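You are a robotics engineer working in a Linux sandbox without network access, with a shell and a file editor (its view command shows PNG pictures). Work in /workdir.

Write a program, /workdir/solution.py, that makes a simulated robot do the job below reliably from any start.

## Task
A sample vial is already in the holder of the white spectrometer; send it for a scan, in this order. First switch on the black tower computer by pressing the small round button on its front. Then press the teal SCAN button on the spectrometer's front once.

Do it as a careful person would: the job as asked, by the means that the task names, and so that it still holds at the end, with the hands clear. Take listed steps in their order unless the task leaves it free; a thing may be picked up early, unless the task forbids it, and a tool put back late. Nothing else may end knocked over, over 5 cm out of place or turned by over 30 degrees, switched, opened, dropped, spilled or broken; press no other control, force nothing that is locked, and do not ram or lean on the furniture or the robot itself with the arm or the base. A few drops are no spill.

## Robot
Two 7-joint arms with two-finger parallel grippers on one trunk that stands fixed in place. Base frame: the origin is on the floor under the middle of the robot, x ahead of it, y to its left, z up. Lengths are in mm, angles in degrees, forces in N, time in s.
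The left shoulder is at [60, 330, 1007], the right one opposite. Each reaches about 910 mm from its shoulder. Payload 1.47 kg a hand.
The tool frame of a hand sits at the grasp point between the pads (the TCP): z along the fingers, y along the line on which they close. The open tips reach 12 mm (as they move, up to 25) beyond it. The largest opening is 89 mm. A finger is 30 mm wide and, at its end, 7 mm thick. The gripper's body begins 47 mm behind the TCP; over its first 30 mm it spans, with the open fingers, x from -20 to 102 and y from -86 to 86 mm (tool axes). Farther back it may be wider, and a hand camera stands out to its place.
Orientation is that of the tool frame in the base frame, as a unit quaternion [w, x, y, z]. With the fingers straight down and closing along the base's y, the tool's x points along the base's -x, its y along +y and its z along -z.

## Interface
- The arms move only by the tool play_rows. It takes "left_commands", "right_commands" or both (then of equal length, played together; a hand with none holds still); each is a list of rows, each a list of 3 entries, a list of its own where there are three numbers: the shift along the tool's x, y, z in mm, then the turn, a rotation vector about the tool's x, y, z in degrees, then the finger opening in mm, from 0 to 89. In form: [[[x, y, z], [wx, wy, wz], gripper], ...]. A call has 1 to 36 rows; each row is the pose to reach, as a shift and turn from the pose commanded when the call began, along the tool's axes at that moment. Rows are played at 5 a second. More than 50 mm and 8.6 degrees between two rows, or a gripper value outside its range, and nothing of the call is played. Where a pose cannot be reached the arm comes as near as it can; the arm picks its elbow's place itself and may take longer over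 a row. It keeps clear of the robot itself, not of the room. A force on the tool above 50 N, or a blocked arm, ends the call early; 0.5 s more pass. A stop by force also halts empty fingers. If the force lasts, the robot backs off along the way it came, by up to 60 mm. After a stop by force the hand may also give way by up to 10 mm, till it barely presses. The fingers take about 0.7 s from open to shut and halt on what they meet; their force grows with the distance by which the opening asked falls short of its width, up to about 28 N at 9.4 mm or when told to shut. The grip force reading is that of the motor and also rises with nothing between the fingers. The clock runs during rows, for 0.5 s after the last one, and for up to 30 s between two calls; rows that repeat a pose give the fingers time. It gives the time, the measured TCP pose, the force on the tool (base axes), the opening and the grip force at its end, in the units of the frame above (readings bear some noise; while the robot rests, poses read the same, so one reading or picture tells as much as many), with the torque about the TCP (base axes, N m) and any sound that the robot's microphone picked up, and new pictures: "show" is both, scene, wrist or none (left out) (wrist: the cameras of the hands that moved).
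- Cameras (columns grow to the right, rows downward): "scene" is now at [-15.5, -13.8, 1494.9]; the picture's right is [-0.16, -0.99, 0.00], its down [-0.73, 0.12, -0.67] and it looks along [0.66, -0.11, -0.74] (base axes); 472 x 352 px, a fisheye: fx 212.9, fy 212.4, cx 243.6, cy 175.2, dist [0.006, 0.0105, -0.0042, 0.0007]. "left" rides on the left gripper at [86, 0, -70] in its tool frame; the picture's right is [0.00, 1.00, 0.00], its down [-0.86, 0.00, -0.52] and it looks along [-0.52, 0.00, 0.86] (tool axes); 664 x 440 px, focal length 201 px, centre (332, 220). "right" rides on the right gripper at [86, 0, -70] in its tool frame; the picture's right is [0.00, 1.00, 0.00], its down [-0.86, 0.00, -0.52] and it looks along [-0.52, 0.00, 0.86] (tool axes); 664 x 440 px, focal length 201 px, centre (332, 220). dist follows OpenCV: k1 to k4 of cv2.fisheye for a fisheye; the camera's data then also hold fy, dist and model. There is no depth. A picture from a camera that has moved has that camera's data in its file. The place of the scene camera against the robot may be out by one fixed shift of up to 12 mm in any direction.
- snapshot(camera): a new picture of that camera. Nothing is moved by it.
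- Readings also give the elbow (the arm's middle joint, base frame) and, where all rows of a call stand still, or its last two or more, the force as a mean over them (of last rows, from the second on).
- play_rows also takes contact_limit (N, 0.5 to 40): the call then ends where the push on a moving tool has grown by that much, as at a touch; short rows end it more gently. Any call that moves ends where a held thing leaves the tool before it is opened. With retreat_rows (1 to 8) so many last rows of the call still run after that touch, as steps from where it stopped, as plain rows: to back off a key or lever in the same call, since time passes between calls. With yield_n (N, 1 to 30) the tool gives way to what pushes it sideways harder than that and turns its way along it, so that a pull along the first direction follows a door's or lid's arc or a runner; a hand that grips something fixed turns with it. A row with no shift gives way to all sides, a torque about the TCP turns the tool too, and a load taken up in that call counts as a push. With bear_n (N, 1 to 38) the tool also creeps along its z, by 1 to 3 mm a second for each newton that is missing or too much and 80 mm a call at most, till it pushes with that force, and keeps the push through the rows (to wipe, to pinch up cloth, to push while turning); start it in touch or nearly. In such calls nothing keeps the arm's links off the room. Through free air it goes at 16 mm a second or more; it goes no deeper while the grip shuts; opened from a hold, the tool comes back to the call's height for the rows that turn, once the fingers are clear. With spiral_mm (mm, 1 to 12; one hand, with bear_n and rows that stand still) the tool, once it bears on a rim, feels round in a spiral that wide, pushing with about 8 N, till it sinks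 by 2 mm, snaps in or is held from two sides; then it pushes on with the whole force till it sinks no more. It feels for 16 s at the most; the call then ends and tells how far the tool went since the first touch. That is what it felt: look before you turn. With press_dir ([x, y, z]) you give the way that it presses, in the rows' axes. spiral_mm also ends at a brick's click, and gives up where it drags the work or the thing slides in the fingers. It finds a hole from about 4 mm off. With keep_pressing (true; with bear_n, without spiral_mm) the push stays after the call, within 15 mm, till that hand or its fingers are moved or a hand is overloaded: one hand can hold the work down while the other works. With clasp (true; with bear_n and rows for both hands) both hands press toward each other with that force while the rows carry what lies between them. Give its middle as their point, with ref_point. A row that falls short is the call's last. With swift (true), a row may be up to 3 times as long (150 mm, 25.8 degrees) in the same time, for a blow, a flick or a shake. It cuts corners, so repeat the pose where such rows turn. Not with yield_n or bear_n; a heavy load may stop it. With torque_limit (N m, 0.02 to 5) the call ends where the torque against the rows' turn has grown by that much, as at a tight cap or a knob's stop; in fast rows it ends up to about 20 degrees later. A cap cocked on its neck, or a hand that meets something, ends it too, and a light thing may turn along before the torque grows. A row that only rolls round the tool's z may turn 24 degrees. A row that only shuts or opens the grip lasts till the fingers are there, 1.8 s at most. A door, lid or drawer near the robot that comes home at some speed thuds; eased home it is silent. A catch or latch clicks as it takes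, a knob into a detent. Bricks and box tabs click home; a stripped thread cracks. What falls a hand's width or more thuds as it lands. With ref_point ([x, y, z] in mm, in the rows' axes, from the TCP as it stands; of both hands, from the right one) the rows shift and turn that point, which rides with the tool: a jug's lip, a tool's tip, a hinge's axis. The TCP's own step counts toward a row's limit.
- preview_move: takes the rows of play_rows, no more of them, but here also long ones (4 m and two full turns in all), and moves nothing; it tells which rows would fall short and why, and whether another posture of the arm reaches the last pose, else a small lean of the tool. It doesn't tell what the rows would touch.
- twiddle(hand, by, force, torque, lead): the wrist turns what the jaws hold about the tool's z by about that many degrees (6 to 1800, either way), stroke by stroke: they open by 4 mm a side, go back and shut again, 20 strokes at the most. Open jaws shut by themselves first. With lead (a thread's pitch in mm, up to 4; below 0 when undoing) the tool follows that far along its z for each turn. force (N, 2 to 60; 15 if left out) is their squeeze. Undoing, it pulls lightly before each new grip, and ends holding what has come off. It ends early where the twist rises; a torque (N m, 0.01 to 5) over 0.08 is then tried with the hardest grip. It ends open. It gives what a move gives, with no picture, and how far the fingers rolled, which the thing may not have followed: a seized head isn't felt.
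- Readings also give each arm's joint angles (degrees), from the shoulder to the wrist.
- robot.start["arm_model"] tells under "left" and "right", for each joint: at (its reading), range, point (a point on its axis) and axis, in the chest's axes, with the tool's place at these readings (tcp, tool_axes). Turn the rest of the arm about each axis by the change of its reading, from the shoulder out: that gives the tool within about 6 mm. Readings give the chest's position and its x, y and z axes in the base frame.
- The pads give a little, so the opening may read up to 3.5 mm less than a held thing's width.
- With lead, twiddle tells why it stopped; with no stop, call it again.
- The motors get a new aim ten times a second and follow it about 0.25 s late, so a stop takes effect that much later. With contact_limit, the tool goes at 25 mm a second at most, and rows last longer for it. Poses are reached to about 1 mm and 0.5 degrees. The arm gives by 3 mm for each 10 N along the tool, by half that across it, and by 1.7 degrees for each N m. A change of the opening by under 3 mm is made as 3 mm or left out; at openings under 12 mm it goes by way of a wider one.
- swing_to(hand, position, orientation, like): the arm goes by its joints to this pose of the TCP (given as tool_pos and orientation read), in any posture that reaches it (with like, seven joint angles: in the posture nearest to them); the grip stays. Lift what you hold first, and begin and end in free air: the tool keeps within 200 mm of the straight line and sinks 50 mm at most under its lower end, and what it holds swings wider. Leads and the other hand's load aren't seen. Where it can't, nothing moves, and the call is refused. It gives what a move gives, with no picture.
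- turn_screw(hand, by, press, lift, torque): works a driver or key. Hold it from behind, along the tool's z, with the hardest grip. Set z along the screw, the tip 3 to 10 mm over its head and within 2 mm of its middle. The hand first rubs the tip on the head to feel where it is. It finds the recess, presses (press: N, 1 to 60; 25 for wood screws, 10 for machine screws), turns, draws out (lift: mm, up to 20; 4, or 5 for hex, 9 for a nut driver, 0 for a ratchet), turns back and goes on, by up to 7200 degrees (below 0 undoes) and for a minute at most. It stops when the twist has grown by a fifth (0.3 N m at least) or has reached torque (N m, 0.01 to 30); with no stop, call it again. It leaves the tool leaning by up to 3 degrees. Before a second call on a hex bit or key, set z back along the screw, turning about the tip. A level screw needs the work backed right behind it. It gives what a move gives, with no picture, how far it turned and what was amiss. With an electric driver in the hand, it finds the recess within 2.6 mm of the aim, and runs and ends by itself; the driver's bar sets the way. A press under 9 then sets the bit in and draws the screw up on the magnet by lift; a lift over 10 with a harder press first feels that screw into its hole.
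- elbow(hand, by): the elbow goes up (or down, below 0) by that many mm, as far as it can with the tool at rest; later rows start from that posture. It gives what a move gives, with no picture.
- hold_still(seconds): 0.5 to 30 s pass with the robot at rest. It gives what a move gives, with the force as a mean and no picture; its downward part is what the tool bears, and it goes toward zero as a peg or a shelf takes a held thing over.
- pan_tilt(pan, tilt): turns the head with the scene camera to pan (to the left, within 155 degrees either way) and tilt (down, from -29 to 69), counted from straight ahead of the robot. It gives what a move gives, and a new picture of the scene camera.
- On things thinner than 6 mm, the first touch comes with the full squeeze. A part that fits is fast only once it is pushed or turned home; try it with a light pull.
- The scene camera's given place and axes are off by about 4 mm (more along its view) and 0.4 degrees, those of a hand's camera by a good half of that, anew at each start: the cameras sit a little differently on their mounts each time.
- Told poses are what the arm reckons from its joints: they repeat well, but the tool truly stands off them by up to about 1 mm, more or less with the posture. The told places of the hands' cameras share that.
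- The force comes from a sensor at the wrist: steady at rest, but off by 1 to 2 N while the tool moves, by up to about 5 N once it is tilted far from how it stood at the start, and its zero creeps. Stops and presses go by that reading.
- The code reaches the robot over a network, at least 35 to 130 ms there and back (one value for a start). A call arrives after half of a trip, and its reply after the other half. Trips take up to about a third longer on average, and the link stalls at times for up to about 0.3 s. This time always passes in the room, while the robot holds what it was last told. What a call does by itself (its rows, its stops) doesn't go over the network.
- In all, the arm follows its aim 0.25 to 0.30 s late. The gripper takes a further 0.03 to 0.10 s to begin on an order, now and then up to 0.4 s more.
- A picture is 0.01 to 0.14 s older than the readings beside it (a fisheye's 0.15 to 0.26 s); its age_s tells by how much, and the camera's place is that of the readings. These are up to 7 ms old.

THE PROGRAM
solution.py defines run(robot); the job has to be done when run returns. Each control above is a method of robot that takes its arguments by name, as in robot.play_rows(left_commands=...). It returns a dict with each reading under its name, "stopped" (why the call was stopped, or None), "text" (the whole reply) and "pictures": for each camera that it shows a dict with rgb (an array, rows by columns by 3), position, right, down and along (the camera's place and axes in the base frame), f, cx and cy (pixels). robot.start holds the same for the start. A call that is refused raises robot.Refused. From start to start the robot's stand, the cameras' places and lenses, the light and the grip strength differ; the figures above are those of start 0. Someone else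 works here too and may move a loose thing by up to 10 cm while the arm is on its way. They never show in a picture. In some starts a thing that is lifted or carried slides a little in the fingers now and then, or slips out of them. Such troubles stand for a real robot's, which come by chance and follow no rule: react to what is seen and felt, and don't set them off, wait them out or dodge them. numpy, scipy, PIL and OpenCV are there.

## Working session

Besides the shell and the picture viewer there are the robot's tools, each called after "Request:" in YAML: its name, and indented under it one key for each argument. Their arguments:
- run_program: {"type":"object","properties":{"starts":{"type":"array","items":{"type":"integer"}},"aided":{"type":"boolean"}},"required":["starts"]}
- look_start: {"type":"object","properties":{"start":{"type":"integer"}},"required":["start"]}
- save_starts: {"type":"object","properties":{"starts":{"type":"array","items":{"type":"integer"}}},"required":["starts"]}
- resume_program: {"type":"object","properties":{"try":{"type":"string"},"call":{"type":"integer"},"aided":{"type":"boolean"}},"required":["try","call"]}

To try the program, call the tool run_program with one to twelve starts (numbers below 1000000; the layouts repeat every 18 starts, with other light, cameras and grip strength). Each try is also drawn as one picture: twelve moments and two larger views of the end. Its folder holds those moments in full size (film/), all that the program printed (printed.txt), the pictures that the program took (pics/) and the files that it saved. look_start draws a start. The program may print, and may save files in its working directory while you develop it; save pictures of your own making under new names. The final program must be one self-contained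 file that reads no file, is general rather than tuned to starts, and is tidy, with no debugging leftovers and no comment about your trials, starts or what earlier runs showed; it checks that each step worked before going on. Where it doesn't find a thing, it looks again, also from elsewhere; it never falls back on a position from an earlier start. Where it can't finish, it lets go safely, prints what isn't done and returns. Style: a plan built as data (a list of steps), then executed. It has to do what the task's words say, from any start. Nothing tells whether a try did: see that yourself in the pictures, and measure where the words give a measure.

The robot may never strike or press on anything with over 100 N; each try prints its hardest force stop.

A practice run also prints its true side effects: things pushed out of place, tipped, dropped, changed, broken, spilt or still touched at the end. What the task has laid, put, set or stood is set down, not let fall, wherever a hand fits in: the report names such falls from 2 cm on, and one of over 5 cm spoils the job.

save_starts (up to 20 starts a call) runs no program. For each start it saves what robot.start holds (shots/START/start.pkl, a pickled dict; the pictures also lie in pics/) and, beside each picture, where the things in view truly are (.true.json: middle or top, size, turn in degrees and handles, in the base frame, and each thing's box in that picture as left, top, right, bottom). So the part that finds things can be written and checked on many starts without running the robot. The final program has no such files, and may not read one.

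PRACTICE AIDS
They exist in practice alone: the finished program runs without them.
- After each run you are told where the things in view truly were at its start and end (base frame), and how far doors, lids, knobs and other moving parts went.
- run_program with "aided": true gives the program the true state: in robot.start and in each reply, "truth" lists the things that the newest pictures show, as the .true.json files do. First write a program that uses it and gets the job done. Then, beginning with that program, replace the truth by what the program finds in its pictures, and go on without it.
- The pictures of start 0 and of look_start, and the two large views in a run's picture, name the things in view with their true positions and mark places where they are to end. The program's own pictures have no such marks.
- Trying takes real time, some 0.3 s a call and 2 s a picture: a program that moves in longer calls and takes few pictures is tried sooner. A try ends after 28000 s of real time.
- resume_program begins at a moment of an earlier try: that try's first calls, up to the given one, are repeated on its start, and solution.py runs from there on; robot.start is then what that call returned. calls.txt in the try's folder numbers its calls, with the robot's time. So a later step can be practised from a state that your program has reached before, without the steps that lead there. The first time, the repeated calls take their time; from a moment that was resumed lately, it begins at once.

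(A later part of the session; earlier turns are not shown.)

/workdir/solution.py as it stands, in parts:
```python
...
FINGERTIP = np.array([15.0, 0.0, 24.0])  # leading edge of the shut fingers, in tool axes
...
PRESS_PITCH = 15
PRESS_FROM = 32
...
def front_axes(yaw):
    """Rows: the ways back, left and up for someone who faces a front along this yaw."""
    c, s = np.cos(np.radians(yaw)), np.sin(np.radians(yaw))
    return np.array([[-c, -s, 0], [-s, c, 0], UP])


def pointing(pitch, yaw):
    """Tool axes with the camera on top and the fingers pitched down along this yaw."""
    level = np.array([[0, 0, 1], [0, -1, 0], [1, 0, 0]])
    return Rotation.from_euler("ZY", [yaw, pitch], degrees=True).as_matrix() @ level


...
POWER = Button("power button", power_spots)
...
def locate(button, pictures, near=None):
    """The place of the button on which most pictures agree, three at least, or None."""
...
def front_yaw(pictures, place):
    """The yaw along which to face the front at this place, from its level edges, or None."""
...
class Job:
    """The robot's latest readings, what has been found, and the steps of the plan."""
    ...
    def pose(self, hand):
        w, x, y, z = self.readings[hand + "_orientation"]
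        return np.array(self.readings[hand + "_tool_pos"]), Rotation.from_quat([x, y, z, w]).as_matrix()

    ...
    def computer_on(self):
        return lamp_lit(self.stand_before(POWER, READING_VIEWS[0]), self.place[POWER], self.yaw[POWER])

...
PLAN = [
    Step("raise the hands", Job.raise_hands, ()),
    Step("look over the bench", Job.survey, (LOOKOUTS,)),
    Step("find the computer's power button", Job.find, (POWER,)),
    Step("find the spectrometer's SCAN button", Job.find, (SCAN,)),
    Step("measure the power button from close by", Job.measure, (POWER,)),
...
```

Request:
resume_program:
  try: "008_start36003"
  call: 11
  aided: true

```text
start 36003: the program ran to its end; ended at 218 s after 80 calls; force stops 0; side effects: none; picture: runs/011_start36003/film.png
truly, at the start (base frame, mm): computer power button middle [661.0, 230.0, 1070.0], slid to -0.0 (shut 0.0, open 3.0); raman spectrometer scan button middle [601.0, -225.0, 970.0], slid to -0.0 (shut 0.0, open 3.0); sample vial middle [620.0, -350.0, 929.0], turned -90.0 degrees
truly, at the end (base frame, mm): computer power button middle [661.0, 230.0, 1070.0], slid to -0.0 (shut 0.0, open 3.0); raman spectrometer scan button middle [601.0, -225.0, 970.0], slid to -0.0 (shut 0.0, open 3.0); computer mouse middle [690.0, 450.0, 919.0], turned -80.0 degrees; vial cap middle [620.0, -349.0, 955.0], turned -90.0 degrees; sample vial middle [620.0, -350.0, 929.0], turned -90.0 degrees; vial cap middle [720.0, -373.0, 955.0], turned -90.0 degrees; sample vial middle [720.0, -374.0, 929.0], turned -90.0 degrees; raman spectrometer lid middle [821.0, -150.0, 1089.0], turned to -0.0 degrees (shut 0.0, open 62.0)
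truly, parts that move: computer power button slides from 0 (shut) to 3 (open) mm: -0 at the start, -0 to 3 on the way, -0 at the end; raman spectrometer scan button slides from 0 (shut) to 3 (open) mm: -0 at the start, -0 to -0 on the way, -0 at the end; raman spectrometer lid turns from 0 (shut) to 62 (open) degrees: -0 at the start, -0 to -0 on the way, -0 at the end
3 [ 658.2  226.1 1073. ] [-1.0, -0.1, 0.2] 0.4 None False
14 [ 658.7  226.1 1072.9] [-1.3, 0.1, 0.1] 1.1 None False
15 [ 659.3  226.  1073. ] [-1.7, 0.2, 0.0] 1.7 None False
16 [ 660.1  226.2 1073.3] [-2.0, 0.4, 0.0] 2.6 click False
17 [ 660.5  226.1 1073.3] [-2.2, 0.4, 0.1] 3.0 None False
18 [ 660.6  226.1 1073.3] [-2.9, 0.4, 0.1] 3.0 None False
19 [ 660.8  226.2 1073. ] [-5.6, 0.9, 0.1] 3.0 None False
20 [ 660.9  226.2 1072.9] [-8.1, 1.1, 0.0] 3.0 None False
21 [ 660.9  226.2 1072.9] [-8.2, 1.0, 0.1] 3.0 None False
22 [ 661.   226.2 1072.9] [-10.9, 1.7, 0.5] 3.0 None False
23 [ 661.1  226.2 1072.9] [-13.7, 1.8, 0.8] 3.0 None False
24 [ 661.1  226.2 1072.9] [-13.7, 2.0, 0.5] 3.0 None False
25 [ 661.1  226.2 1073. ] [-16.5, 1.4, 0.7] 3.0 None False
0 [ 661.1  226.2 1072.9] [-14.1, 2.1, 0.5] 3.0 None False
1 [ 661.   226.2 1072.9] [-11.4, 1.7, 0.3] 3.0 None False
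2 [ 661.   226.2 1072.9] [-8.7, 1.5, 0.2] 3.0 None False
3 [ 660.8  226.1 1073. ] [-6.1, 1.1, 0.0] 3.0 None False
4 [ 660.7  226.1 1073. ] [-3.4, 0.6, -0.1] 3.0 None False
5 [ 660.2  226.1 1073.1] [-1.9, 0.4, 0.0] 2.5 None False
6 [ 659.7  226.1 1073.1] [-1.6, 0.0, 0.1] 2.0 None False
7 [ 658.4  226.  1073.3] [-1.0, -0.3, 0.4] 0.8 None False
8 [ 657.3  226.1 1073.3] [0.0, 0.1, 0.2] -0.0 None False
9 [ 657.3  226.1 1073.2] [0.1, 0.0, 0.0] -0.0 None False
on True
0 ['a touch in row 26; it went on from row 33'] click [ 620.6  226.2 1072.6] False
1 ['a touch in row 26; it went on from row 33'] click [ 621.1  226.  1073. ] True
2 ['a touch in row 25; it went on from row 33'] click [ 620.9  226.3 1073.5] False
3 ['a touch in row 25; it went on from row 33'] click [ 620.6  226.8 1073.4] True
4 ['a touch in row 25; it went on from row 33'] click [ 621.2  226.4 1073.1] False
5 ['a touch in row 26; it went on from row 33'] click [ 621.2  226.5 1073.2] True
6 ['a touch in row 26; it went on from row 33'] click [ 620.2  225.8 1072.4] False
7 ['a touch in row 26; it went on from row 33'] click [ 621.1  227.1 1073.1] True
8 ['a touch in row 25; it went on from row 33'] click [ 620.8  226.6 1073.6] False
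9 ['a touch in row 26; it went on from row 33'] click [ 620.9  226.3 1071.9] True
10 ['a touch in row 25; it went on from row 33'] click [ 620.4  225.8 1072.7] False
11 ['a touch in row 26; it went on from row 33'] click [ 621.   226.5 1072.5] True
12 ['a touch in row 26; it went on from row 33'] click [ 620.8  225.9 1073.2] False
13 ['a touch in row 26; it went on from row 33'] click [ 620.8  226.8 1072.7] True
```

```bash
cd /workdir && cat runs/011_start36003/printed.txt
```

```text
0 [ 649.2  226.5 1072.7] [-0.2, -0.2, 0.0] -0.0 None False
1 [ 650.2  226.6 1072.5] [-0.3, -0.1, 0.2] -0.0 None False
2 [ 650.2  226.5 1072.6] [-0.1, -0.1, 0.2] -0.0 None False
3 [ 651.2  226.4 1072.9] [-0.2, -0.1, 0.2] -0.0 None False
4 [ 652.3  226.3 1072.3] [-0.1, -0.2, -0.1] -0.0 None False
5 [ 652.3  226.3 1072.3] [-0.2, 0.0, -0.2] -0.0 None False
6 [ 653.1  226.3 1072.5] [-0.4, 0.0, 0.0] -0.0 None False
7 [ 654.1  226.1 1072.4] [-0.1, -0.1, 0.1] -0.0 None False
8 [ 655.   226.3 1072.6] [-0.4, -0.2, 0.3] -0.0 None False
9 [ 654.9  226.3 1072.6] [-0.3, 0.0, 0.3] -0.0 None False
10 [ 656.4  226.2 1073. ] [-0.2, -0.1, 0.1] -0.0 None False
11 [ 657.3  226.3 1073.1] [0.0, 0.1, 0.3] -0.0 None False
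12 [ 657.2  226.2 1073.1] [0.0, 0.0, 0.1] -0.0 None False
13 [ 658.2  226.1 1073. ] [-1.0, -0.1, 0.2] 0.4 None False
14 [ 658.7  226.1 1072.9] [-1.3, 0.1, 0.1] 1.1 None False
15 [ 659.3  226.  1073. ] [-1.7, 0.2, 0.0] 1.7 None False
16 [ 660.1  226.2 1073.3] [-2.0, 0.4, 0.0] 2.6 click False
17 [ 660.5  226.1 1073.3] [-2.2, 0.4, 0.1] 3.0 None False
18 [ 660.6  226.1 1073.3] [-2.9, 0.4, 0.1] 3.0 None False
19 [ 660.8  226.2 1073. ] [-5.6, 0.9, 0.1] 3.0 None False
20 [ 660.9  226.2 1072.9] [-8.1, 1.1, 0.0] 3.0 None False
21 [ 660.9  226.2 1072.9] [-8.2, 1.0, 0.1] 3.0 None False
22 [ 661.   226.2 1072.9] [-10.9, 1.7, 0.5] 3.0 None False
23 [ 661.1  226.2 1072.9] [-13.7, 1.8, 0.8] 3.0 None False
24 [ 661.1  226.2 1072.9] [-13.7, 2.0, 0.5] 3.0 None False
25 [ 661.1  226.2 1073. ] [-16.5, 1.4, 0.7] 3.0 None False
0 [ 661.1  226.2 1072.9] [-14.1, 2.1, 0.5] 3.0 None False
1 [ 661.   226.2 1072.9] [-11.4, 1.7, 0.3] 3.0 None False
2 [ 661.   226.2 1072.9] [-8.7, 1.5, 0.2] 3.0 None False
3 [ 660.8  226.1 1073. ] [-6.1, 1.1, 0.0] 3.0 None False
4 [ 660.7  226.1 1073. ] [-3.4, 0.6, -0.1] 3.0 None False
5 [ 660.2  226.1 1073.1] [-1.9, 0.4, 0.0] 2.5 None False
6 [ 659.7  226.1 1073.1] [-1.6, 0.0, 0.1] 2.0 None False
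7 [ 658.4  226.  1073.3] [-1.0, -0.3, 0.4] 0.8 None False
8 [ 657.3  226.1 1073.3] [0.0, 0.1, 0.2] -0.0 None False
9 [ 657.3  226.1 1073.2] [0.1, 0.0, 0.0] -0.0 None False
on True
0 ['a touch in row 26; it went on from row 33'] click [ 620.6  226.2 1072.6] False
1 ['a touch in row 26; it went on from row 33'] click [ 621.1  226.  1073. ] True
2 ['a touch in row 25; it went on from row 33'] click [ 620.9  226.3 1073.5] False
3 ['a touch in row 25; it went on from row 33'] click [ 620.6  226.8 1073.4] True
4 ['a touch in row 25; it went on from row 33'] click [ 621.2  226.4 1073.1] False
5 ['a touch in row 26; it went on from row 33'] click [ 621.2  226.5 1073.2] True
6 ['a touch in row 26; it went on from row 33'] click [ 620.2  225.8 1072.4] False
7 ['a touch in row 26; it went on from row 33'] click [ 621.1  227.1 1073.1] True
8 ['a touch in row 25; it went on from row 33'] click [ 620.8  226.6 1073.6] False
9 ['a touch in row 26; it went on from row 33'] click [ 620.9  226.3 1071.9] True
10 ['a touch in row 25; it went on from row 33'] click [ 620.4  225.8 1072.7] False
11 ['a touch in row 26; it went on from row 33'] click [ 621.   226.5 1072.5] True
12 ['a touch in row 26; it went on from row 33'] click [ 620.8  225.9 1073.2] False
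13 ['a touch in row 26; it went on from row 33'] click [ 620.8  226.8 1072.7] True
```

```bash
cd /workdir && cat marg.py; ls runs/008_start36003/pics | head -60
```

```text
import sys,glob,json,cv2,numpy as np
import solution as S
np.set_printoptions(precision=1,suppress=True)
def load(f):
    p={k:np.array(v) if isinstance(v,list) else v for k,v in json.load(open(f[:-3]+'json')).items()};p['rgb']=cv2.imread(f)[...,::-1].copy();return p
TB=np.array([[658,230,1070],[758,280,1070],[708,230,1070.]]);E=[]
for d in sorted(glob.glob('runs/00[78]_*')):
    L=[load(f) for f in sorted(glob.glob(d+'/pics/*_left.png'))[1:]];R=[load(f) for f in sorted(glob.glob(d+'/pics/*_right.png'))[1:]]
    B=S.locate(S.POWER,L[3:6]);C=S.locate(S.SCAN,R[3:6]);T=TB[np.argmin(np.linalg.norm(TB-B,axis=1))];U=T+[-60,-455,-100]
    sv=L[:3]+R[:3]
    n=[sum(S.spot_at(p,b.spots_in(p),P,5) is not None for p in sv) for b,P in((S.POWER,B),(S.SCAN,C))]
    w=[sorted(S.likeness(S.display_ink(p,C,0),w) for w in S.DISPLAY_WORDS)[-1] for p in (R[6],R[-5],R[-2])]
    print(d[5:],B-T,C-U,n,[int(S.lamp_lit(p,B,0)) for p in (L[6],L[-2])],['%.2f'%x for x in w]);E+=[B-T,C-U]
print(np.min(E,0),np.max(E,0))
000_left.json
000_left.png
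000_right.json
000_right.png
000_scene.json
000_scene.png
004_left.json
004_left.png
004_right.json
004_right.png
005_left.json
005_left.png
005_right.json
005_right.png
006_left.json
006_left.png
006_right.json
006_right.png
008_left.json
008_left.png
009_left.json
009_left.png
011_left.json
011_left.png
012_left.json
012_left.png
013_left.json
013_left.png
015_left.json
015_left.png
018_left.json
018_left.png
019_left.json
019_left.png
021_right.json
021_right.png
022_right.json
022_right.png
024_right.json
024_right.png
025_right.json
025_right.png
028_right.json
028_right.png
030_right.json
030_right.png
033_right.json
033_right.png
036_right.json
036_right.png
038_right.json
038_right.png
041_right.json
041_right.png
044_right.json
044_right.png
046_right.json
046_right.png
049_right.json
049_right.png
```

```bash
cd /workdir && python3 - <<'E'
import glob,json,cv2,numpy as np
import good2 as S
def load(f):
    p={k:np.array(v) if isinstance(v,list) else v for k,v in json.load(open(f[:-3]+'json')).items()};p['rgb']=cv2.imread(f)[...,::-1].copy();return p
L=[load(f) for f in sorted(glob.glob('runs/008_start36003/pics/*_left.png'))[1:]]
B=S.locate(S.POWER,L[3:6]);y=S.front_yaw(L[3:6],B)
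print(B,y)
s=open('base_lib.txt').read()
s+='''
def btn(r,name="computer power button"):
    for t in r.get("truth",[]):
        if t["name"]==name: return t["now"]

def run(robot):
    job=Job(robot)
    job.place[POWER]=np.array(%r); job.yaw[POWER]=%r
    hand="left"
    back=front_axes(job.yaw[POWER])[0]
    now,axes=job.pose(hand)
    stroke = [*range(4, PRESS_FROM - 14, 4), *range(PRESS_FROM - 14, PRESS_FROM + 14)]
    retreat = [stroke[-1] - way for way in (10, 25, 40)]
    rows = [[(-way * axes.T @ back).tolist(), [0, 0, 0], 0] for way in stroke + retreat]
    r=job.readings = robot.play_rows(left_commands=rows, contact_limit=7,retreat_rows=3)
    now,axes=job.pose(hand)
    print(r["time_s"],[x for x in r if "touch" in x],r.get("heard"),np.round(now+axes@FINGERTIP,1),job.computer_on())
'''%(B.tolist(),y)
open('solution.py','w').write(s)
E
```

```text
[ 658.43421304  226.52576786 1072.63073566] 0.05811710753128807
```

Request:
resume_program:
  try: "008_start36003"
  call: 11

```text
start 36003: the program ran to its end; ended at 33 s after 2 calls; force stops 0; side effects: none; picture: runs/012_start36003/film.png
truly, at the start (base frame, mm): computer power button middle [661.0, 230.0, 1070.0], slid to -0.0 (shut 0.0, open 3.0); raman spectrometer scan button middle [601.0, -225.0, 970.0], slid to -0.0 (shut 0.0, open 3.0); sample vial middle [620.0, -350.0, 929.0], turned -90.0 degrees
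truly, at the end (base frame, mm): computer power button middle [661.0, 230.0, 1070.0], slid to -0.0 (shut 0.0, open 3.0); raman spectrometer scan button middle [601.0, -225.0, 970.0], slid to -0.0 (shut 0.0, open 3.0); computer mouse middle [690.0, 450.0, 919.0], turned -80.0 degrees; vial cap middle [620.0, -349.0, 955.0], turned -90.0 degrees; sample vial middle [620.0, -350.0, 929.0], turned -90.0 degrees; vial cap middle [720.0, -373.0, 955.0], turned -90.0 degrees; sample vial middle [720.0, -374.0, 929.0], turned -90.0 degrees; raman spectrometer lid middle [821.0, -150.0, 1089.0], turned to -0.0 degrees (shut 0.0, open 62.0)
truly, parts that move: computer power button slides from 0 (shut) to 3 (open) mm: -0 at the start, -0 to -0 on the way, -0 at the end; raman spectrometer scan button slides from 0 (shut) to 3 (open) mm: -0 at the start, -0 to -0 on the way, -0 at the end; raman spectrometer lid turns from 0 (shut) to 62 (open) degrees: -0 at the start, -0 to -0 on the way, -0 at the end
31.6 ['a touch in row 25; it went on from row 33'] click [ 620.5  226.3 1072. ] True
```

View /workdir/runs/010_start36003/film.png

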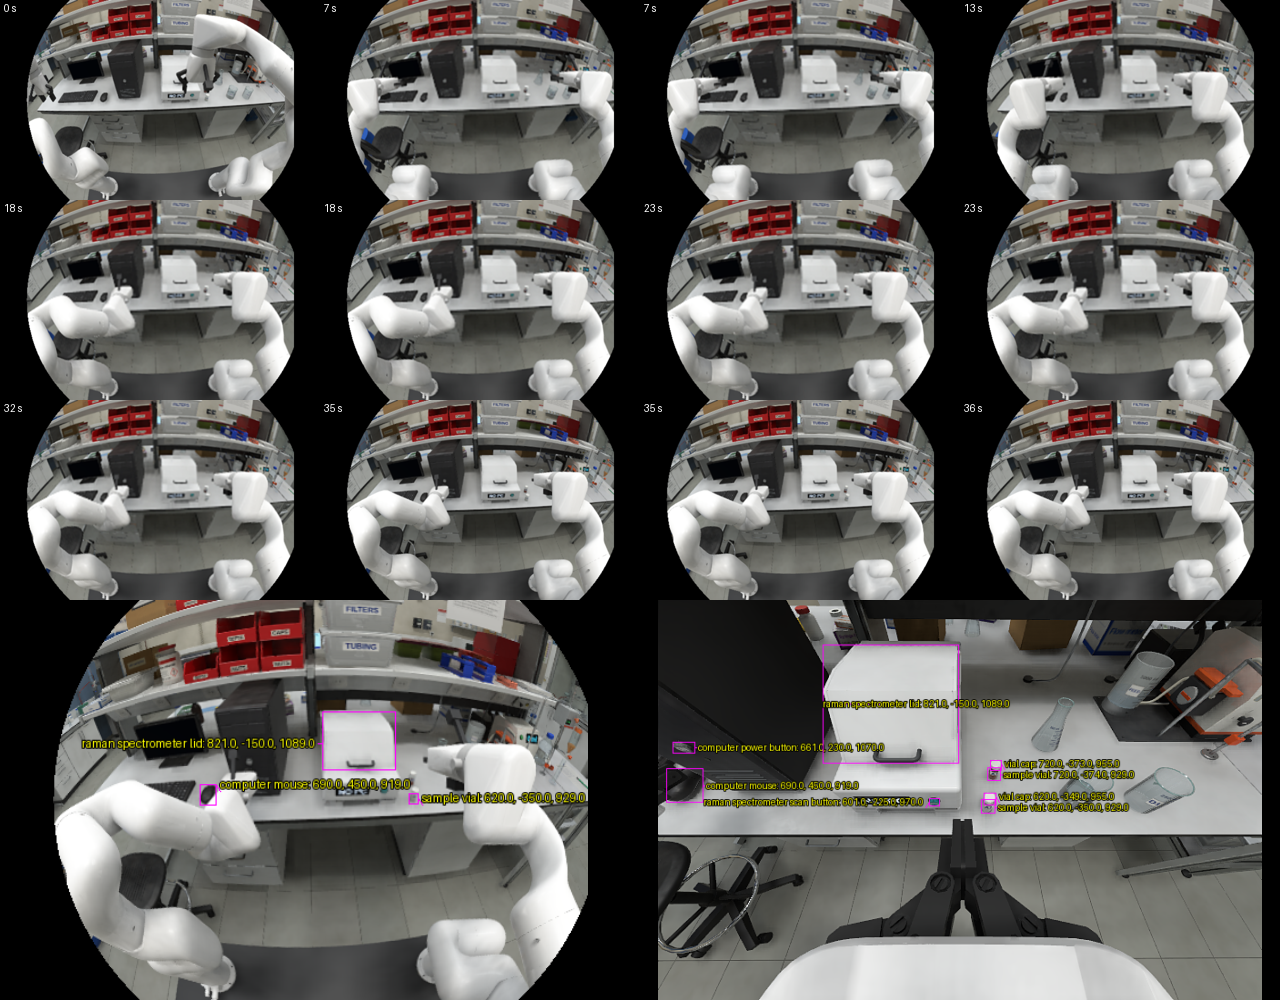

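```bash
cd /workdir && ls runs/010_start36003/film runs/012_start36003/film runs/008_start36003/film
```

```text
runs/008_start36003/film:
00_0s.png
01_13s.png
02_23s.png
03_37s.png
04_48s.png
05_59s.png
06_76s.png
07_88s.png
08_99s.png
09_113s.png
10_128s.png
11_141s.png

runs/010_start36003/film:
00_0s.png
01_7s.png
02_7s.png
03_13s.png
04_18s.png
05_18s.png
06_23s.png
07_23s.png
08_32s.png
09_35s.png
10_35s.png
11_36s.png

runs/012_start36003/film:
00_23s.png
01_23s.png
02_23s.png
03_32s.png
04_32s.png
05_32s.png
06_32s.png
07_32s.png
08_32s.png
09_33s.png
10_33s.png
11_33s.png
```

```bash
cd /workdir && python3 - <<'E'
s=open('base_lib.txt').read()
s+='''
def goto(job,hand,place,axes,show):
    now, now_axes = job.pose(hand)
    shift = now_axes.T @ (place - now)
    turn = Rotation.from_matrix(now_axes.T @ axes).as_rotvec(degrees=True)
    rows=[[(shift*p).tolist(),(turn*p).tolist(),0] for p in (0.25,0.75,1,1,1)]
    job.readings=job.robot.play_rows(**{hand+"_commands":rows},show=show)

def run(robot):
    job=Job(robot)
    for step in PLAN[:5]: step.action(job,*step.arguments)
    true=[np.array(t["handles"][0]) for t in job.readings["truth"] if t["name"]=="computer power button"][0]
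    rng=np.random.default_rng(int(abs(job.place[POWER][0])*1e4))
    hand="left"; back=front_axes(0)[0]
    on=job.computer_on()
    for k in range(40):
        off=np.array([0,rng.uniform(-5,5),rng.uniform(-4,7)])
        axes=pointing(PRESS_PITCH,0)
        goto(job,hand,true+off+(20+rng.uniform(0,1))*back-axes@FINGERTIP,axes,"none")
        now,axes=job.pose(hand)
        stroke = [*range(4, 20 - 8, 4), *range(20 - 8, 20 + 14)]
        retreat = [stroke[-1] - way for way in (10, 25, 40)]
        rows = [[(-way * axes.T @ back).tolist(), [0, 0, 0], 0] for way in stroke + retreat]
        t0=job.readings["time_s"]
        r=job.readings = robot.play_rows(left_commands=rows, contact_limit=7,retreat_rows=3,show="none")
        now,axes=job.pose(hand)
        new=job.computer_on()
        print("P",k,"OK" if new!=on else "FAIL",new,np.round(off,1),round(r["time_s"]-t0,1),[x for x in r if "touch" in x],r.get("heard"),np.round(now+axes@FINGERTIP-true,1))
        on=new
'''
open('solution.py','w').write(s)
E
```

```text
(no output)
```

Request:
run_program:
  starts: [36003,0,1,2,3,4,5,6,7,8,9,10]
  aided: true

```text
start 36003: the program ran to its end; ended at 376 s after 129 calls; force stops 0; side effects: none; picture: runs/013_start36003/film.png
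truly, at the start (base frame, mm): computer power button middle [661.0, 230.0, 1070.0], slid to -0.0 (shut 0.0, open 3.0); raman spectrometer scan button middle [601.0, -225.0, 970.0], slid to -0.0 (shut 0.0, open 3.0); sample vial middle [620.0, -350.0, 929.0], turned -90.0 degrees
truly, at the end (base frame, mm): computer power button middle [661.0, 230.0, 1070.0], slid to -0.0 (shut 0.0, open 3.0); raman spectrometer scan button middle [601.0, -225.0, 970.0], slid to -0.0 (shut 0.0, open 3.0); computer mouse middle [690.0, 450.0, 919.0], turned -80.0 degrees; vial cap middle [620.0, -349.0, 955.0], turned -90.0 degrees; sample vial middle [620.0, -350.0, 929.0], turned -90.0 degrees; vial cap middle [720.0, -373.0, 955.0], turned -90.0 degrees; sample vial middle [720.0, -374.0, 929.0], turned -90.0 degrees; raman spectrometer lid middle [821.0, -150.0, 1089.0], turned to -0.0 degrees (shut 0.0, open 62.0)
truly, parts that move: computer power button slides from 0 (shut) to 3 (open) mm: -0 at the start, -0 to -0 on the way, -0 at the end; raman spectrometer scan button slides from 0 (shut) to 3 (open) mm: -0 at the start, -0 to -0 on the way, -0 at the end; raman spectrometer lid turns from 0 (shut) to 62 (open) degrees: -0 at the start, -0 to -0 on the way, -0 at the end
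a touch in row 19; it went on from row 25'] click [-37.3   1.1   5.2]
P 17 OK False [0.  1.4 4.2] 5.4 ['a touch in row 18; it went on from row 25'] click [-37.2   1.6   4.5]
P 18 OK True [0.  2.1 5.1] 5.7 ['a touch in row 19; it went on from row 25'] click [-37.    2.    5.6]
P 19 OK False [ 0.  -1.7 -2. ] 5.6 ['a touch in row 19; it went on from row 25'] click [-37.2  -1.9  -2.5]
P 20 OK True [ 0.  -2.3  5.3] 5.4 ['a touch in row 19; it went on from row 25'] click [-37.1  -2.3   5.2]
P 21 OK False [ 0.  -3.5  4. ] 5.6 ['a touch in row 19; it went on from row 25'] click [-37.6  -3.3   4.5]
P 22 OK True [ 0.   3.2 -1.4] 5.6 ['a touch in row 19; it went on from row 25'] click [-37.5   2.8  -2. ]
P 23 OK False [ 0.  -0.7  6.9] 5.4 ['a touch in row 19; it went on from row 25'] click [-37.2  -0.5   7.5]
P 24 OK True [ 0.  -5.   0.5] 5.5 ['a touch in row 19; it went on from row 25'] click [-37.5  -4.6   0.4]
P 25 OK False [ 0.  -1.9 -2.3] 5.4 ['a touch in row 18; it went on from row 25'] click [-37.1  -1.7  -2.5]
P 26 OK True [0.  0.  3.1] 5.4 ['a touch in row 18; it went on from row 25'] click [-37.4  -0.    3.4]
P 27 OK False [ 0.   3.7 -0.5] 5.6 ['a touch in row 19; it went on from row 25'] click [-37.4   3.6  -0.7]
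P 28 OK True [ 0.  -3.7  2.9] 5.5 ['a touch in row 19; it went on from row 25'] click [-37.5  -3.7   3.2]
P 29 OK False [0.  1.6 6.5] 5.6 ['a touch in row 20; it went on from row 25'] click [-37.2   1.5   6.1]
P 30 OK True [ 0.   3.9 -0.3] 5.5 ['a touch in row 19; it went on from row 25'] click [-37.3   4.5  -0.2]
P 31 OK False [ 0.  -0.4 -1.4] 5.4 ['a touch in row 18; it went on from row 25'] click [-36.8  -0.6  -1.2]
P 32 OK True [ 0.  -2.6  6.5] 5.5 ['a touch in row 19; it went on from row 25'] click [-36.9  -2.4   6.9]
P 33 OK False [ 0.  -0.8  0.5] 5.5 ['a touch in row 18; it went on from row 25'] click [-37.3  -1.3  -0.4]
P 34 OK True [ 0.  -2.   4.3] 5.4 ['a touch in row 18; it went on from row 25'] click [-37.1  -2.3   4.1]
P 35 FAIL True [0.  4.8 4.6] 5.5 ['a touch in row 19; it went on from row 25'] click [-37.1   5.1   3.6]
P 36 OK False [0.  2.6 5.4] 5.4 ['a touch in row 18; it went on from row 25'] click [-36.9   2.5   4.9]
P 37 OK True [0.  3.1 3.4] 5.4 ['a touch in row 18; it went on from row 25'] click [-37.3   2.9   3.1]
P 38 OK False [ 0.  -3.7 -0.1] 5.6 ['a touch in row 19; it went on from row 25'] click [-37.4  -3.2   0.2]
P 39 OK True [ 0.   1.  -2.9] 5.4 ['a touch in row 19; it went on from row 25'] click [-37.4   0.6  -2.3]

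start 0: the program ran to its end; ended at 370 s after 129 calls; force stops 0; side effects: none; picture: runs/013_start0/film.png
truly, at the start (base frame, mm): computer power button middle [661.0, 230.0, 1070.0], slid to -0.0 (shut 0.0, open 3.0); raman spectrometer scan button middle [601.0, -225.0, 970.0], slid to -0.0 (shut 0.0, open 3.0)
truly, at the end (base frame, mm): computer power button middle [661.0, 230.0, 1070.0], slid to -0.0 (shut 0.0, open 3.0); raman spectrometer scan button middle [601.0, -225.0, 970.0], slid to -0.0 (shut 0.0, open 3.0); computer mouse middle [690.0, 450.0, 919.0], turned -80.0 degrees; vial cap middle [620.0, -349.0, 955.0], turned -90.0 degrees; sample vial middle [620.0, -350.0, 929.0], turned -90.0 degrees; vial cap middle [720.0, -373.0, 955.0], turned -90.0 degrees; sample vial middle [720.0, -374.0, 929.0], turned -90.0 degrees; raman spectrometer lid middle [821.0, -150.0, 1089.0], turned to -0.0 degrees (shut 0.0, open 62.0)
truly, parts that move: computer power button slides from 0 (shut) to 3 (open) mm: -0 at the start, -0 to -0 on the way, -0 at the end; raman spectrometer scan button slides from 0 (shut) to 3 (open) mm: -0 at the start, -0 to -0 on the way, -0 at the end; raman spectrometer lid turns from 0 (shut) to 62 (open) degrees: -0 at the start, -0 to -0 on the way, -0 at the end
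'a touch in row 19; it went on from row 25'] click [-36.9  -4.2   0.7]
P 17 OK False [ 0.  -3.8  6.8] 5.4 ['a touch in row 19; it went on from row 25'] click [-37.   -4.    6.5]
P 18 OK True [ 0.  -0.3  2.9] 5.5 ['a touch in row 19; it went on from row 25'] click [-36.9  -0.6   2.9]
P 19 OK False [ 0.   1.7 -0.1] 5.4 ['a touch in row 19; it went on from row 25'] click [-37.2   1.7  -0.1]
P 20 OK True [0.  0.1 3.3] 5.3 ['a touch in row 18; it went on from row 25'] click [-37.4   0.5   3.2]
P 21 OK False [ 0.  -1.2  2.8] 5.4 ['a touch in row 19; it went on from row 25'] click [-37.   -0.8   2.9]
P 22 OK True [0.  4.2 5.6] 5.4 ['a touch in row 18; it went on from row 25'] click [-37.2   4.2   4.8]
P 23 OK False [ 0.  -2.4 -3.7] 5.6 ['a touch in row 19; it went on from row 25'] click [-36.9  -2.3  -4. ]
P 24 OK True [ 0.  -2.5  1.5] 5.4 ['a touch in row 19; it went on from row 25'] click [-36.9  -2.2   1.6]
P 25 OK False [ 0.   1.7 -1.1] 5.5 ['a touch in row 19; it went on from row 25'] click [-37.6   1.8  -1.4]
P 26 OK True [ 0.  -3.5  1. ] 5.5 ['a touch in row 19; it went on from row 25'] click [-36.9  -3.9   1.8]
P 27 OK False [ 0.  -4.4  3.3] 5.5 ['a touch in row 19; it went on from row 25'] click [-36.8  -3.5   2.7]
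P 28 OK True [ 0.  -4.6 -3.4] 5.4 ['a touch in row 19; it went on from row 25'] click [-37.2  -4.4  -3.1]
P 29 OK False [0.  4.1 5.4] 5.6 ['a touch in row 19; it went on from row 25'] click [-37.    4.5   5.8]
P 30 OK True [ 0.   2.8 -2.5] 5.3 ['a touch in row 18; it went on from row 25'] click [-37.3   3.7  -2.4]
P 31 OK False [ 0.  -3.2  6.2] 5.5 ['a touch in row 19; it went on from row 25'] click [-37.2  -3.8   6.2]
P 32 OK True [0.  3.6 7. ] 5.4 ['a touch in row 18; it went on from row 25'] click [-37.2   3.3   6.9]
P 33 OK False [0.  4.6 4.4] 5.6 ['a touch in row 19; it went on from row 25'] click [-36.6   4.    3.9]
P 34 OK True [0.  0.9 5.8] 5.5 ['a touch in row 19; it went on from row 25'] click [-37.3   0.7   6.3]
P 35 OK False [ 0.  -4.9  5.2] 5.4 ['a touch in row 19; it went on from row 25'] click [-36.9  -4.6   5.1]
P 36 OK True [0.  2.4 0.2] 5.5 ['a touch in row 19; it went on from row 25'] click [-37.4   2.2   0.5]
P 37 OK False [ 0.  -0.5 -3.1] 5.3 ['a touch in row 18; it went on from row 25'] click [-37.2  -0.9  -3. ]
P 38 OK True [ 0.  -1.7  0.7] 5.3 ['a touch in row 18; it went on from row 25'] click [-36.8  -1.1   1.3]
P 39 OK False [ 0.   1.6 -3. ] 5.4 ['a touch in row 19; it went on from row 25'] click [-37.    1.5  -2.6]

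start 1: the program ran to its end; ended at 368 s after 129 calls; force stops 0; side effects: none; picture: runs/013_start1/film.png
truly, at the start (base frame, mm): computer power button middle [761.0, 280.0, 1070.0], slid to -0.0 (shut 0.0, open 3.0); raman spectrometer scan button middle [701.0, -175.0, 970.0], slid to -0.0 (shut 0.0, open 3.0)
truly, at the end (base frame, mm): computer power button middle [761.0, 280.0, 1070.0], slid to -0.0 (shut 0.0, open 3.0); raman spectrometer scan button middle [701.0, -175.0, 970.0], slid to -0.0 (shut 0.0, open 3.0); computer mouse middle [790.0, 500.0, 919.0], turned -80.0 degrees; vial cap middle [720.0, -299.0, 955.0], turned -90.0 degrees; sample vial middle [720.0, -300.0, 929.0], turned -90.0 degrees
truly, parts that move: computer power button slides from 0 (shut) to 3 (open) mm: -0 at the start, -0 to -0 on the way, -0 at the end; raman spectrometer scan button slides from 0 (shut) to 3 (open) mm: -0 at the start, -0 to -0 on the way, -0 at the end; raman spectrometer lid turns from 0 (shut) to 62 (open) degrees: -0 at the start, -0 to -0 on the way, -0 at the end
n row 19; it went on from row 25'] click [-37.3   0.3   1.6]
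P 17 OK False [0.  3.8 1.6] 5.4 ['a touch in row 19; it went on from row 25'] click [-37.5   4.3   1.7]
P 18 OK True [ 0.   3.7 -1.4] 5.4 ['a touch in row 19; it went on from row 25'] click [-37.    3.7  -2.3]
P 19 OK False [ 0.  -0.5  4.6] 5.4 ['a touch in row 19; it went on from row 25'] click [-37.   -1.1   4.7]
P 20 OK True [ 0.   3.7 -2.8] 5.6 ['a touch in row 20; it went on from row 25'] click [-37.3   4.5  -3.9]
P 21 OK False [ 0.  -2.9  2.1] 5.4 ['a touch in row 19; it went on from row 25'] click [-37.1  -3.4   3.1]
P 22 OK True [ 0.   0.3 -1.8] 5.5 ['a touch in row 19; it went on from row 25'] click [-37.1   0.5  -2.5]
P 23 OK False [ 0.  -0.3  0.3] 5.4 ['a touch in row 18; it went on from row 25'] click [-37.1  -0.2   0.7]
P 24 OK True [0.  2.5 1.8] 5.6 ['a touch in row 19; it went on from row 25'] click [-37.4   2.6   2.4]
P 25 OK False [ 0.  -3.7  3.6] 5.5 ['a touch in row 19; it went on from row 25'] click [-37.5  -3.4   3.7]
P 26 OK True [ 0.  -1.8  2.2] 5.4 ['a touch in row 19; it went on from row 25'] click [-37.4  -2.    2.6]
P 27 OK False [ 0.  -3.3  5. ] 5.6 ['a touch in row 20; it went on from row 25'] click [-37.6  -2.9   5.7]
P 28 OK True [0. 4. 1.] 5.3 ['a touch in row 18; it went on from row 25'] click [-37.4   3.8   0.6]
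P 29 OK False [ 0.  -1.8  4.7] 5.5 ['a touch in row 19; it went on from row 25'] click [-37.1  -2.1   5.5]
P 30 OK True [ 0.  -3.5  4.8] 5.6 ['a touch in row 19; it went on from row 25'] click [-37.4  -4.1   3.9]
P 31 OK False [ 0.  -0.1  5.5] 5.6 ['a touch in row 19; it went on from row 25'] click [-37.1  -0.5   5.2]
P 32 OK True [ 0.  -3.5  1.4] 5.4 ['a touch in row 19; it went on from row 25'] click [-36.9  -2.9   1.1]
P 33 OK False [ 0.  -2.6  6.3] 5.6 ['a touch in row 20; it went on from row 25'] click [-37.2  -1.2   6.3]
P 34 OK True [0.  1.1 4.4] 5.5 ['a touch in row 19; it went on from row 25'] click [-37.3   0.8   5.6]
P 35 OK False [ 0.   3.8 -2.1] 5.5 ['a touch in row 19; it went on from row 25'] click, click [-37.4   3.8  -2.6]
P 36 OK True [0.  1.5 2.2] 5.6 ['a touch in row 19; it went on from row 25'] click [-37.6   1.3   2.1]
P 37 OK False [ 0.  -0.5 -0.2] 5.6 ['a touch in row 20; it went on from row 25'] click [-37.7  -0.8  -0.3]
P 38 OK True [ 0.  -2.5  3.2] 5.5 ['a touch in row 19; it went on from row 25'] click [-37.7  -1.9   3. ]
P 39 OK False [ 0.  -4.7  5.7] 5.5 ['a touch in row 19; it went on from row 25'] click [-36.8  -4.8   7.5]

start 2: the program ran to its end; ended at 369 s after 129 calls; force stops 0; side effects: none; picture: runs/013_start2/film.png
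truly, at the start (base frame, mm): computer power button middle [711.0, 230.0, 1070.0], slid to -0.0 (shut 0.0, open 3.0); raman spectrometer scan button middle [651.0, -225.0, 970.0], slid to -0.0 (shut 0.0, open 3.0); vial cap middle [670.0, -349.0, 955.0], turned -90.0 degrees
truly, at the end (base frame, mm): computer power button middle [711.0, 230.0, 1070.0], slid to -0.0 (shut 0.0, open 3.0); raman spectrometer scan button middle [651.0, -225.0, 970.0], slid to -0.0 (shut 0.0, open 3.0); computer mouse middle [740.0, 450.0, 919.0], turned -80.0 degrees; vial cap middle [670.0, -349.0, 955.0], turned -90.0 degrees; sample vial middle [670.0, -350.0, 929.0], turned -90.0 degrees; vial cap middle [770.0, -373.0, 955.0], turned -90.0 degrees
truly, parts that move: computer power button slides from 0 (shut) to 3 (open) mm: -0 at the start, -0 to -0 on the way, -0 at the end; raman spectrometer scan button slides from 0 (shut) to 3 (open) mm: -0 at the start, -0 to -0 on the way, -0 at the end; raman spectrometer lid turns from 0 (shut) to 62 (open) degrees: -0 at the start, -0 to -0 on the way, -0 at the end
 5.4 ['a touch in row 18; it went on from row 25'] click [-36.9   3.9  -1.7]
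P 17 OK False [ 0.   4.9 -1.4] 5.4 ['a touch in row 19; it went on from row 25'] click [-36.9   5.1  -1.8]
P 18 OK True [ 0.  -3.3  3.9] 5.2 ['a touch in row 18; it went on from row 25'] click [-36.8  -3.4   4.2]
P 19 OK False [0.  4.  6.6] 5.3 ['a touch in row 18; it went on from row 25'] click [-36.4   4.2   7.4]
P 20 OK True [ 0.  -2.4  6.1] 5.6 ['a touch in row 19; it went on from row 25'] click [-37.2  -2.5   6.7]
P 21 OK False [0.  0.8 0.7] 5.4 ['a touch in row 18; it went on from row 25'] click [-36.6   1.1   0.9]
P 22 OK True [ 0.  -1.3 -0. ] 5.3 ['a touch in row 18; it went on from row 25'] click [-36.7  -1.5  -0. ]
P 23 OK False [ 0.  -1.3 -0.3] 5.5 ['a touch in row 19; it went on from row 25'] click [-36.9  -1.6   0.3]
P 24 OK True [ 0.   3.6 -2.1] 5.6 ['a touch in row 20; it went on from row 25'] click [-36.7   3.7  -2.3]
P 25 OK False [ 0.  -0.5  3.2] 5.4 ['a touch in row 19; it went on from row 25'] click [-36.4  -0.1   3.9]
P 26 OK True [ 0.  -0.1  0.3] 5.6 ['a touch in row 19; it went on from row 25'] click [-37.1  -0.   -0.2]
P 27 OK False [0.  0.2 4.4] 5.4 ['a touch in row 18; it went on from row 25'] click [-37.3   0.6   4.7]
P 28 OK True [0.  4.5 6.6] 5.6 ['a touch in row 19; it went on from row 25'] click [-36.7   4.1   6.7]
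P 29 OK False [ 0.  -3.3  5.2] 5.4 ['a touch in row 19; it went on from row 25'] click [-36.6  -2.7   4.7]
P 30 OK True [0.  2.8 1. ] 5.5 ['a touch in row 19; it went on from row 25'] click [-36.9   3.2   1.2]
P 31 OK False [0.  1.6 1.2] 5.3 ['a touch in row 18; it went on from row 25'] click [-37.    1.5   0.8]
P 32 OK True [ 0.   1.6 -2.2] 5.4 ['a touch in row 19; it went on from row 25'] click [-36.9   1.8  -2.9]
P 33 OK False [0.  3.4 0.4] 5.5 ['a touch in row 19; it went on from row 25'] click [-37.3   3.4   0.8]
P 34 OK True [ 0.   1.9 -0.1] 5.3 ['a touch in row 18; it went on from row 25'] click [-37.2   1.5   0.6]
P 35 OK False [ 0.  -4.3 -3.3] 5.3 ['a touch in row 18; it went on from row 25'] click [-36.7  -4.3  -3.6]
P 36 OK True [ 0.   1.7 -0.8] 5.5 ['a touch in row 19; it went on from row 25'] click [-37.    2.1  -0.4]
P 37 OK False [0.  4.6 0.7] 5.4 ['a touch in row 19; it went on from row 25'] click [-37.    4.6   0.5]
P 38 OK True [ 0.  -3.7  0.1] 5.5 ['a touch in row 19; it went on from row 25'] click [-37.5  -3.4   0. ]
P 39 OK False [0.  0.7 5.2] 5.5 ['a touch in row 19; it went on from row 25'] click [-36.3   1.2   4.5]

start 3: the program ran to its end; ended at 372 s after 129 calls; force stops 0; side effects: none; picture: runs/013_start3/film.png
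truly, at the start (base frame, mm): computer power button middle [661.0, 230.0, 1070.0], slid to -0.0 (shut 0.0, open 3.0); raman spectrometer scan button middle [601.0, -225.0, 970.0], slid to -0.0 (shut 0.0, open 3.0); vial cap middle [620.0, -349.0, 955.0], turned -90.0 degrees; sample vial middle [620.0, -350.0, 929.0], turned -90.0 degrees
truly, at the end (base frame, mm): computer power button middle [661.0, 230.0, 1070.0], slid to -0.0 (shut 0.0, open 3.0); raman spectrometer scan button middle [601.0, -225.0, 970.0], slid to -0.0 (shut 0.0, open 3.0); computer mouse middle [690.0, 450.0, 919.0], turned -80.0 degrees; vial cap middle [620.0, -349.0, 955.0], turned -90.0 degrees; sample vial middle [620.0, -350.0, 929.0], turned -90.0 degrees; vial cap middle [720.0, -373.0, 955.0], turned -90.0 degrees; sample vial middle [720.0, -374.0, 929.0], turned -90.0 degrees; raman spectrometer lid middle [821.0, -150.0, 1089.0], turned to -0.0 degrees (shut 0.0, open 62.0)
truly, parts that move: computer power button slides from 0 (shut) to 3 (open) mm: -0 at the start, -0 to -0 on the way, -0 at the end; raman spectrometer scan button slides from 0 (shut) to 3 (open) mm: -0 at the start, -0 to -0 on the way, -0 at the end; raman spectrometer lid turns from 0 (shut) to 62 (open) degrees: -0 at the start, -0 to -0 on the way, -0 at the end
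'a touch in row 18; it went on from row 25'] click [-37.8  -2.7  -3.6]
P 17 OK False [ 0.  -1.   5.6] 5.4 ['a touch in row 18; it went on from row 25'] click [-37.8  -1.1   5.5]
P 18 OK True [ 0.  -2.9  4.6] 5.3 ['a touch in row 18; it went on from row 25'] click [-38.   -3.1   3.9]
P 19 OK False [ 0.  -3.   2.9] 5.4 ['a touch in row 18; it went on from row 25'] click [-37.7  -2.8   2.8]
P 20 OK True [0.  4.9 6.6] 5.3 ['a touch in row 18; it went on from row 25'] click [-37.2   4.3   7. ]
P 21 OK False [ 0.   4.6 -0.4] 5.4 ['a touch in row 18; it went on from row 25'] click [-37.6   4.6  -1.3]
P 22 OK True [ 0.  -0.5  4.7] 5.4 ['a touch in row 19; it went on from row 25'] click [-37.5  -0.8   4.3]
P 23 OK False [0.  3.7 2.5] 5.2 ['a touch in row 17; it went on from row 25'] click [-37.7   4.    2.7]
P 24 OK True [ 0.   2.4 -0. ] 5.3 ['a touch in row 18; it went on from row 25'] click [-37.5   2.7  -0.2]
P 25 OK False [ 0.  -3.1  2.4] 5.3 ['a touch in row 18; it went on from row 25'] click [-37.4  -3.6   2.5]
P 26 OK True [0.  3.6 0. ] 5.4 ['a touch in row 18; it went on from row 25'] click [-37.2   3.8   0.4]
P 27 OK False [ 0.   0.2 -3.2] 5.3 ['a touch in row 18; it went on from row 25'] click [-37.5   0.3  -3.6]
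P 28 OK True [0.  0.8 3.8] 5.5 ['a touch in row 19; it went on from row 25'] click [-37.6   0.9   4.5]
P 29 OK False [ 0.  -0.8  7. ] 5.3 ['a touch in row 18; it went on from row 25'] click [-37.8  -0.7   7.3]
P 30 OK True [ 0.  -2.4 -3.9] 5.3 ['a touch in row 18; it went on from row 25'] click [-37.6  -1.9  -4.2]
P 31 OK False [ 0.  -2.1 -0.4] 5.2 ['a touch in row 17; it went on from row 25'] click [-37.8  -1.9  -0.5]
P 32 OK True [ 0.  -2.7 -1.2] 5.4 ['a touch in row 19; it went on from row 25'] click [-37.2  -2.7  -0.2]
P 33 OK False [ 0.  -0.7  3. ] 5.4 ['a touch in row 18; it went on from row 25'] click [-37.8  -1.4   3.3]
P 34 OK True [0.  1.8 5.1] 5.3 ['a touch in row 18; it went on from row 25'] click [-37.4   1.6   5.4]
P 35 OK False [ 0.  -2.3 -2.9] 5.3 ['a touch in row 18; it went on from row 25'] click [-37.6  -2.9  -3.2]
P 36 OK True [0.  3.1 1.5] 5.3 ['a touch in row 18; it went on from row 25'] click [-37.7   2.6   1.6]
P 37 OK False [0.  2.3 5.7] 5.4 ['a touch in row 18; it went on from row 25'] click [-37.5   1.8   6.3]
P 38 OK True [ 0.  -2.6  2.2] 5.2 ['a touch in row 18; it went on from row 25'] click [-37.5  -2.5   2. ]
P 39 OK False [ 0.  -4.5  5.1] 5.5 ['a touch in row 19; it went on from row 25'] click [-37.2  -3.8   5.2]

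start 4: the program ran to its end; ended at 372 s after 129 calls; force stops 0; side effects: none; picture: runs/013_start4/film.png
truly, at the start (base frame, mm): computer power button middle [761.0, 280.0, 1070.0], slid to -0.0 (shut 0.0, open 3.0); raman spectrometer scan button middle [701.0, -175.0, 970.0], slid to -0.0 (shut 0.0, open 3.0)
truly, at the end (base frame, mm): computer power button middle [761.0, 280.0, 1070.0], slid to -0.0 (shut 0.0, open 3.0); raman spectrometer scan button middle [701.0, -175.0, 970.0], slid to -0.0 (shut 0.0, open 3.0); computer mouse middle [790.0, 500.0, 919.0], turned -80.0 degrees; vial cap middle [720.0, -299.0, 955.0], turned -90.0 degrees; sample vial middle [720.0, -300.0, 929.0], turned -90.0 degrees
truly, parts that move: computer power button slides from 0 (shut) to 3 (open) mm: -0 at the start, -0 to -0 on the way, -0 at the end; raman spectrometer scan button slides from 0 (shut) to 3 (open) mm: -0 at the start, -0 to -0 on the way, -0 at the end; raman spectrometer lid turns from 0 (shut) to 62 (open) degrees: -0 at the start, -0 to -0 on the way, -0 at the end
 5.4 ['a touch in row 18; it went on from row 25'] click [-37.3   2.7  -4.7]
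P 17 OK False [0.  0.9 5.5] 5.7 ['a touch in row 20; it went on from row 25'] click [-37.1   0.1   5.1]
P 18 OK True [0.  0.2 1.5] 5.6 ['a touch in row 19; it went on from row 25'] click [-37.2  -0.6   1.9]
P 19 OK False [ 0.  -1.3  3.1] 5.4 ['a touch in row 19; it went on from row 25'] click [-36.8  -1.1   3.8]
P 20 OK True [0.  2.8 3.3] 5.5 ['a touch in row 19; it went on from row 25'] click [-37.2   3.1   3.2]
P 21 OK False [ 0.   2.4 -2.4] 5.6 ['a touch in row 19; it went on from row 25'] click [-37.    2.2  -2.8]
P 22 OK True [ 0.  -2.4  1. ] 5.4 ['a touch in row 18; it went on from row 25'] click [-37.   -2.6   0.2]
P 23 OK False [ 0.   2.  -2.1] 5.5 ['a touch in row 19; it went on from row 25'] click [-37.1   1.6  -2. ]
P 24 OK True [ 0.   3.6 -0.2] 5.5 ['a touch in row 19; it went on from row 25'] click [-36.9   3.8   0.2]
P 25 OK False [ 0.   2.2 -3.9] 5.5 ['a touch in row 19; it went on from row 25'] click [-37.2   1.8  -4.1]
P 26 OK True [0.  2.8 5.5] 5.6 ['a touch in row 19; it went on from row 25'] click [-37.1   2.8   5.1]
P 27 OK False [0.  2.5 3.6] 5.5 ['a touch in row 19; it went on from row 25'] click [-37.3   3.    3.6]
P 28 OK True [ 0.   0.8 -0.7] 5.4 ['a touch in row 19; it went on from row 25'] click [-37.1   0.5  -0.8]
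P 29 OK False [ 0.  -4.2  6.3] 5.5 ['a touch in row 19; it went on from row 25'] click [-36.9  -4.2   7.1]
P 30 OK True [0.  3.9 2.6] 5.5 ['a touch in row 19; it went on from row 25'] click [-37.4   3.8   3. ]
P 31 OK False [ 0.  -3.8 -0. ] 5.6 ['a touch in row 19; it went on from row 25'] click [-37.3  -3.4  -1.1]
P 32 OK True [0.  4.9 3.3] 5.5 ['a touch in row 19; it went on from row 25'] click [-37.3   5.1   3.4]
P 33 OK False [ 0.  -3.1  0.2] 5.5 ['a touch in row 19; it went on from row 25'] click [-37.   -3.9   0.6]
P 34 OK True [ 0.  -0.1 -3. ] 5.4 ['a touch in row 18; it went on from row 25'] click [-37.4  -0.4  -3.2]
P 35 OK False [ 0.  -2.8  4.3] 5.6 ['a touch in row 19; it went on from row 25'] click [-36.8  -2.6   4.2]
P 36 OK True [ 0.  -4.7  4.7] 5.7 ['a touch in row 18; it went on from row 25'] click [-37.   -5.    4.1]
P 37 OK False [0.  3.4 4. ] 5.4 ['a touch in row 18; it went on from row 25'] click [-36.8   3.7   4.2]
P 38 OK True [0.  4.8 6. ] 5.7 ['a touch in row 20; it went on from row 25'] click [-37.    4.8   6. ]
P 39 OK False [ 0.   2.  -0.7] 5.6 ['a touch in row 19; it went on from row 25'] click [-37.    0.8  -0.1]

start 5: the program ran to its end; ended at 365 s after 129 calls; force stops 0; side effects: none; picture: runs/013_start5/film.png
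truly, at the start (base frame, mm): computer power button middle [711.0, 230.0, 1070.0], slid to -0.0 (shut 0.0, open 3.0); raman spectrometer scan button middle [651.0, -225.0, 970.0], slid to -0.0 (shut 0.0, open 3.0)
truly, at the end (base frame, mm): computer power button middle [711.0, 230.0, 1070.0], slid to -0.0 (shut 0.0, open 3.0); raman spectrometer scan button middle [651.0, -225.0, 970.0], slid to -0.0 (shut 0.0, open 3.0); computer mouse middle [740.0, 450.0, 919.0], turned -80.0 degrees; vial cap middle [670.0, -349.0, 955.0], turned -90.0 degrees; sample vial middle [670.0, -350.0, 929.0], turned -90.0 degrees; vial cap middle [770.0, -373.0, 955.0], turned -90.0 degrees
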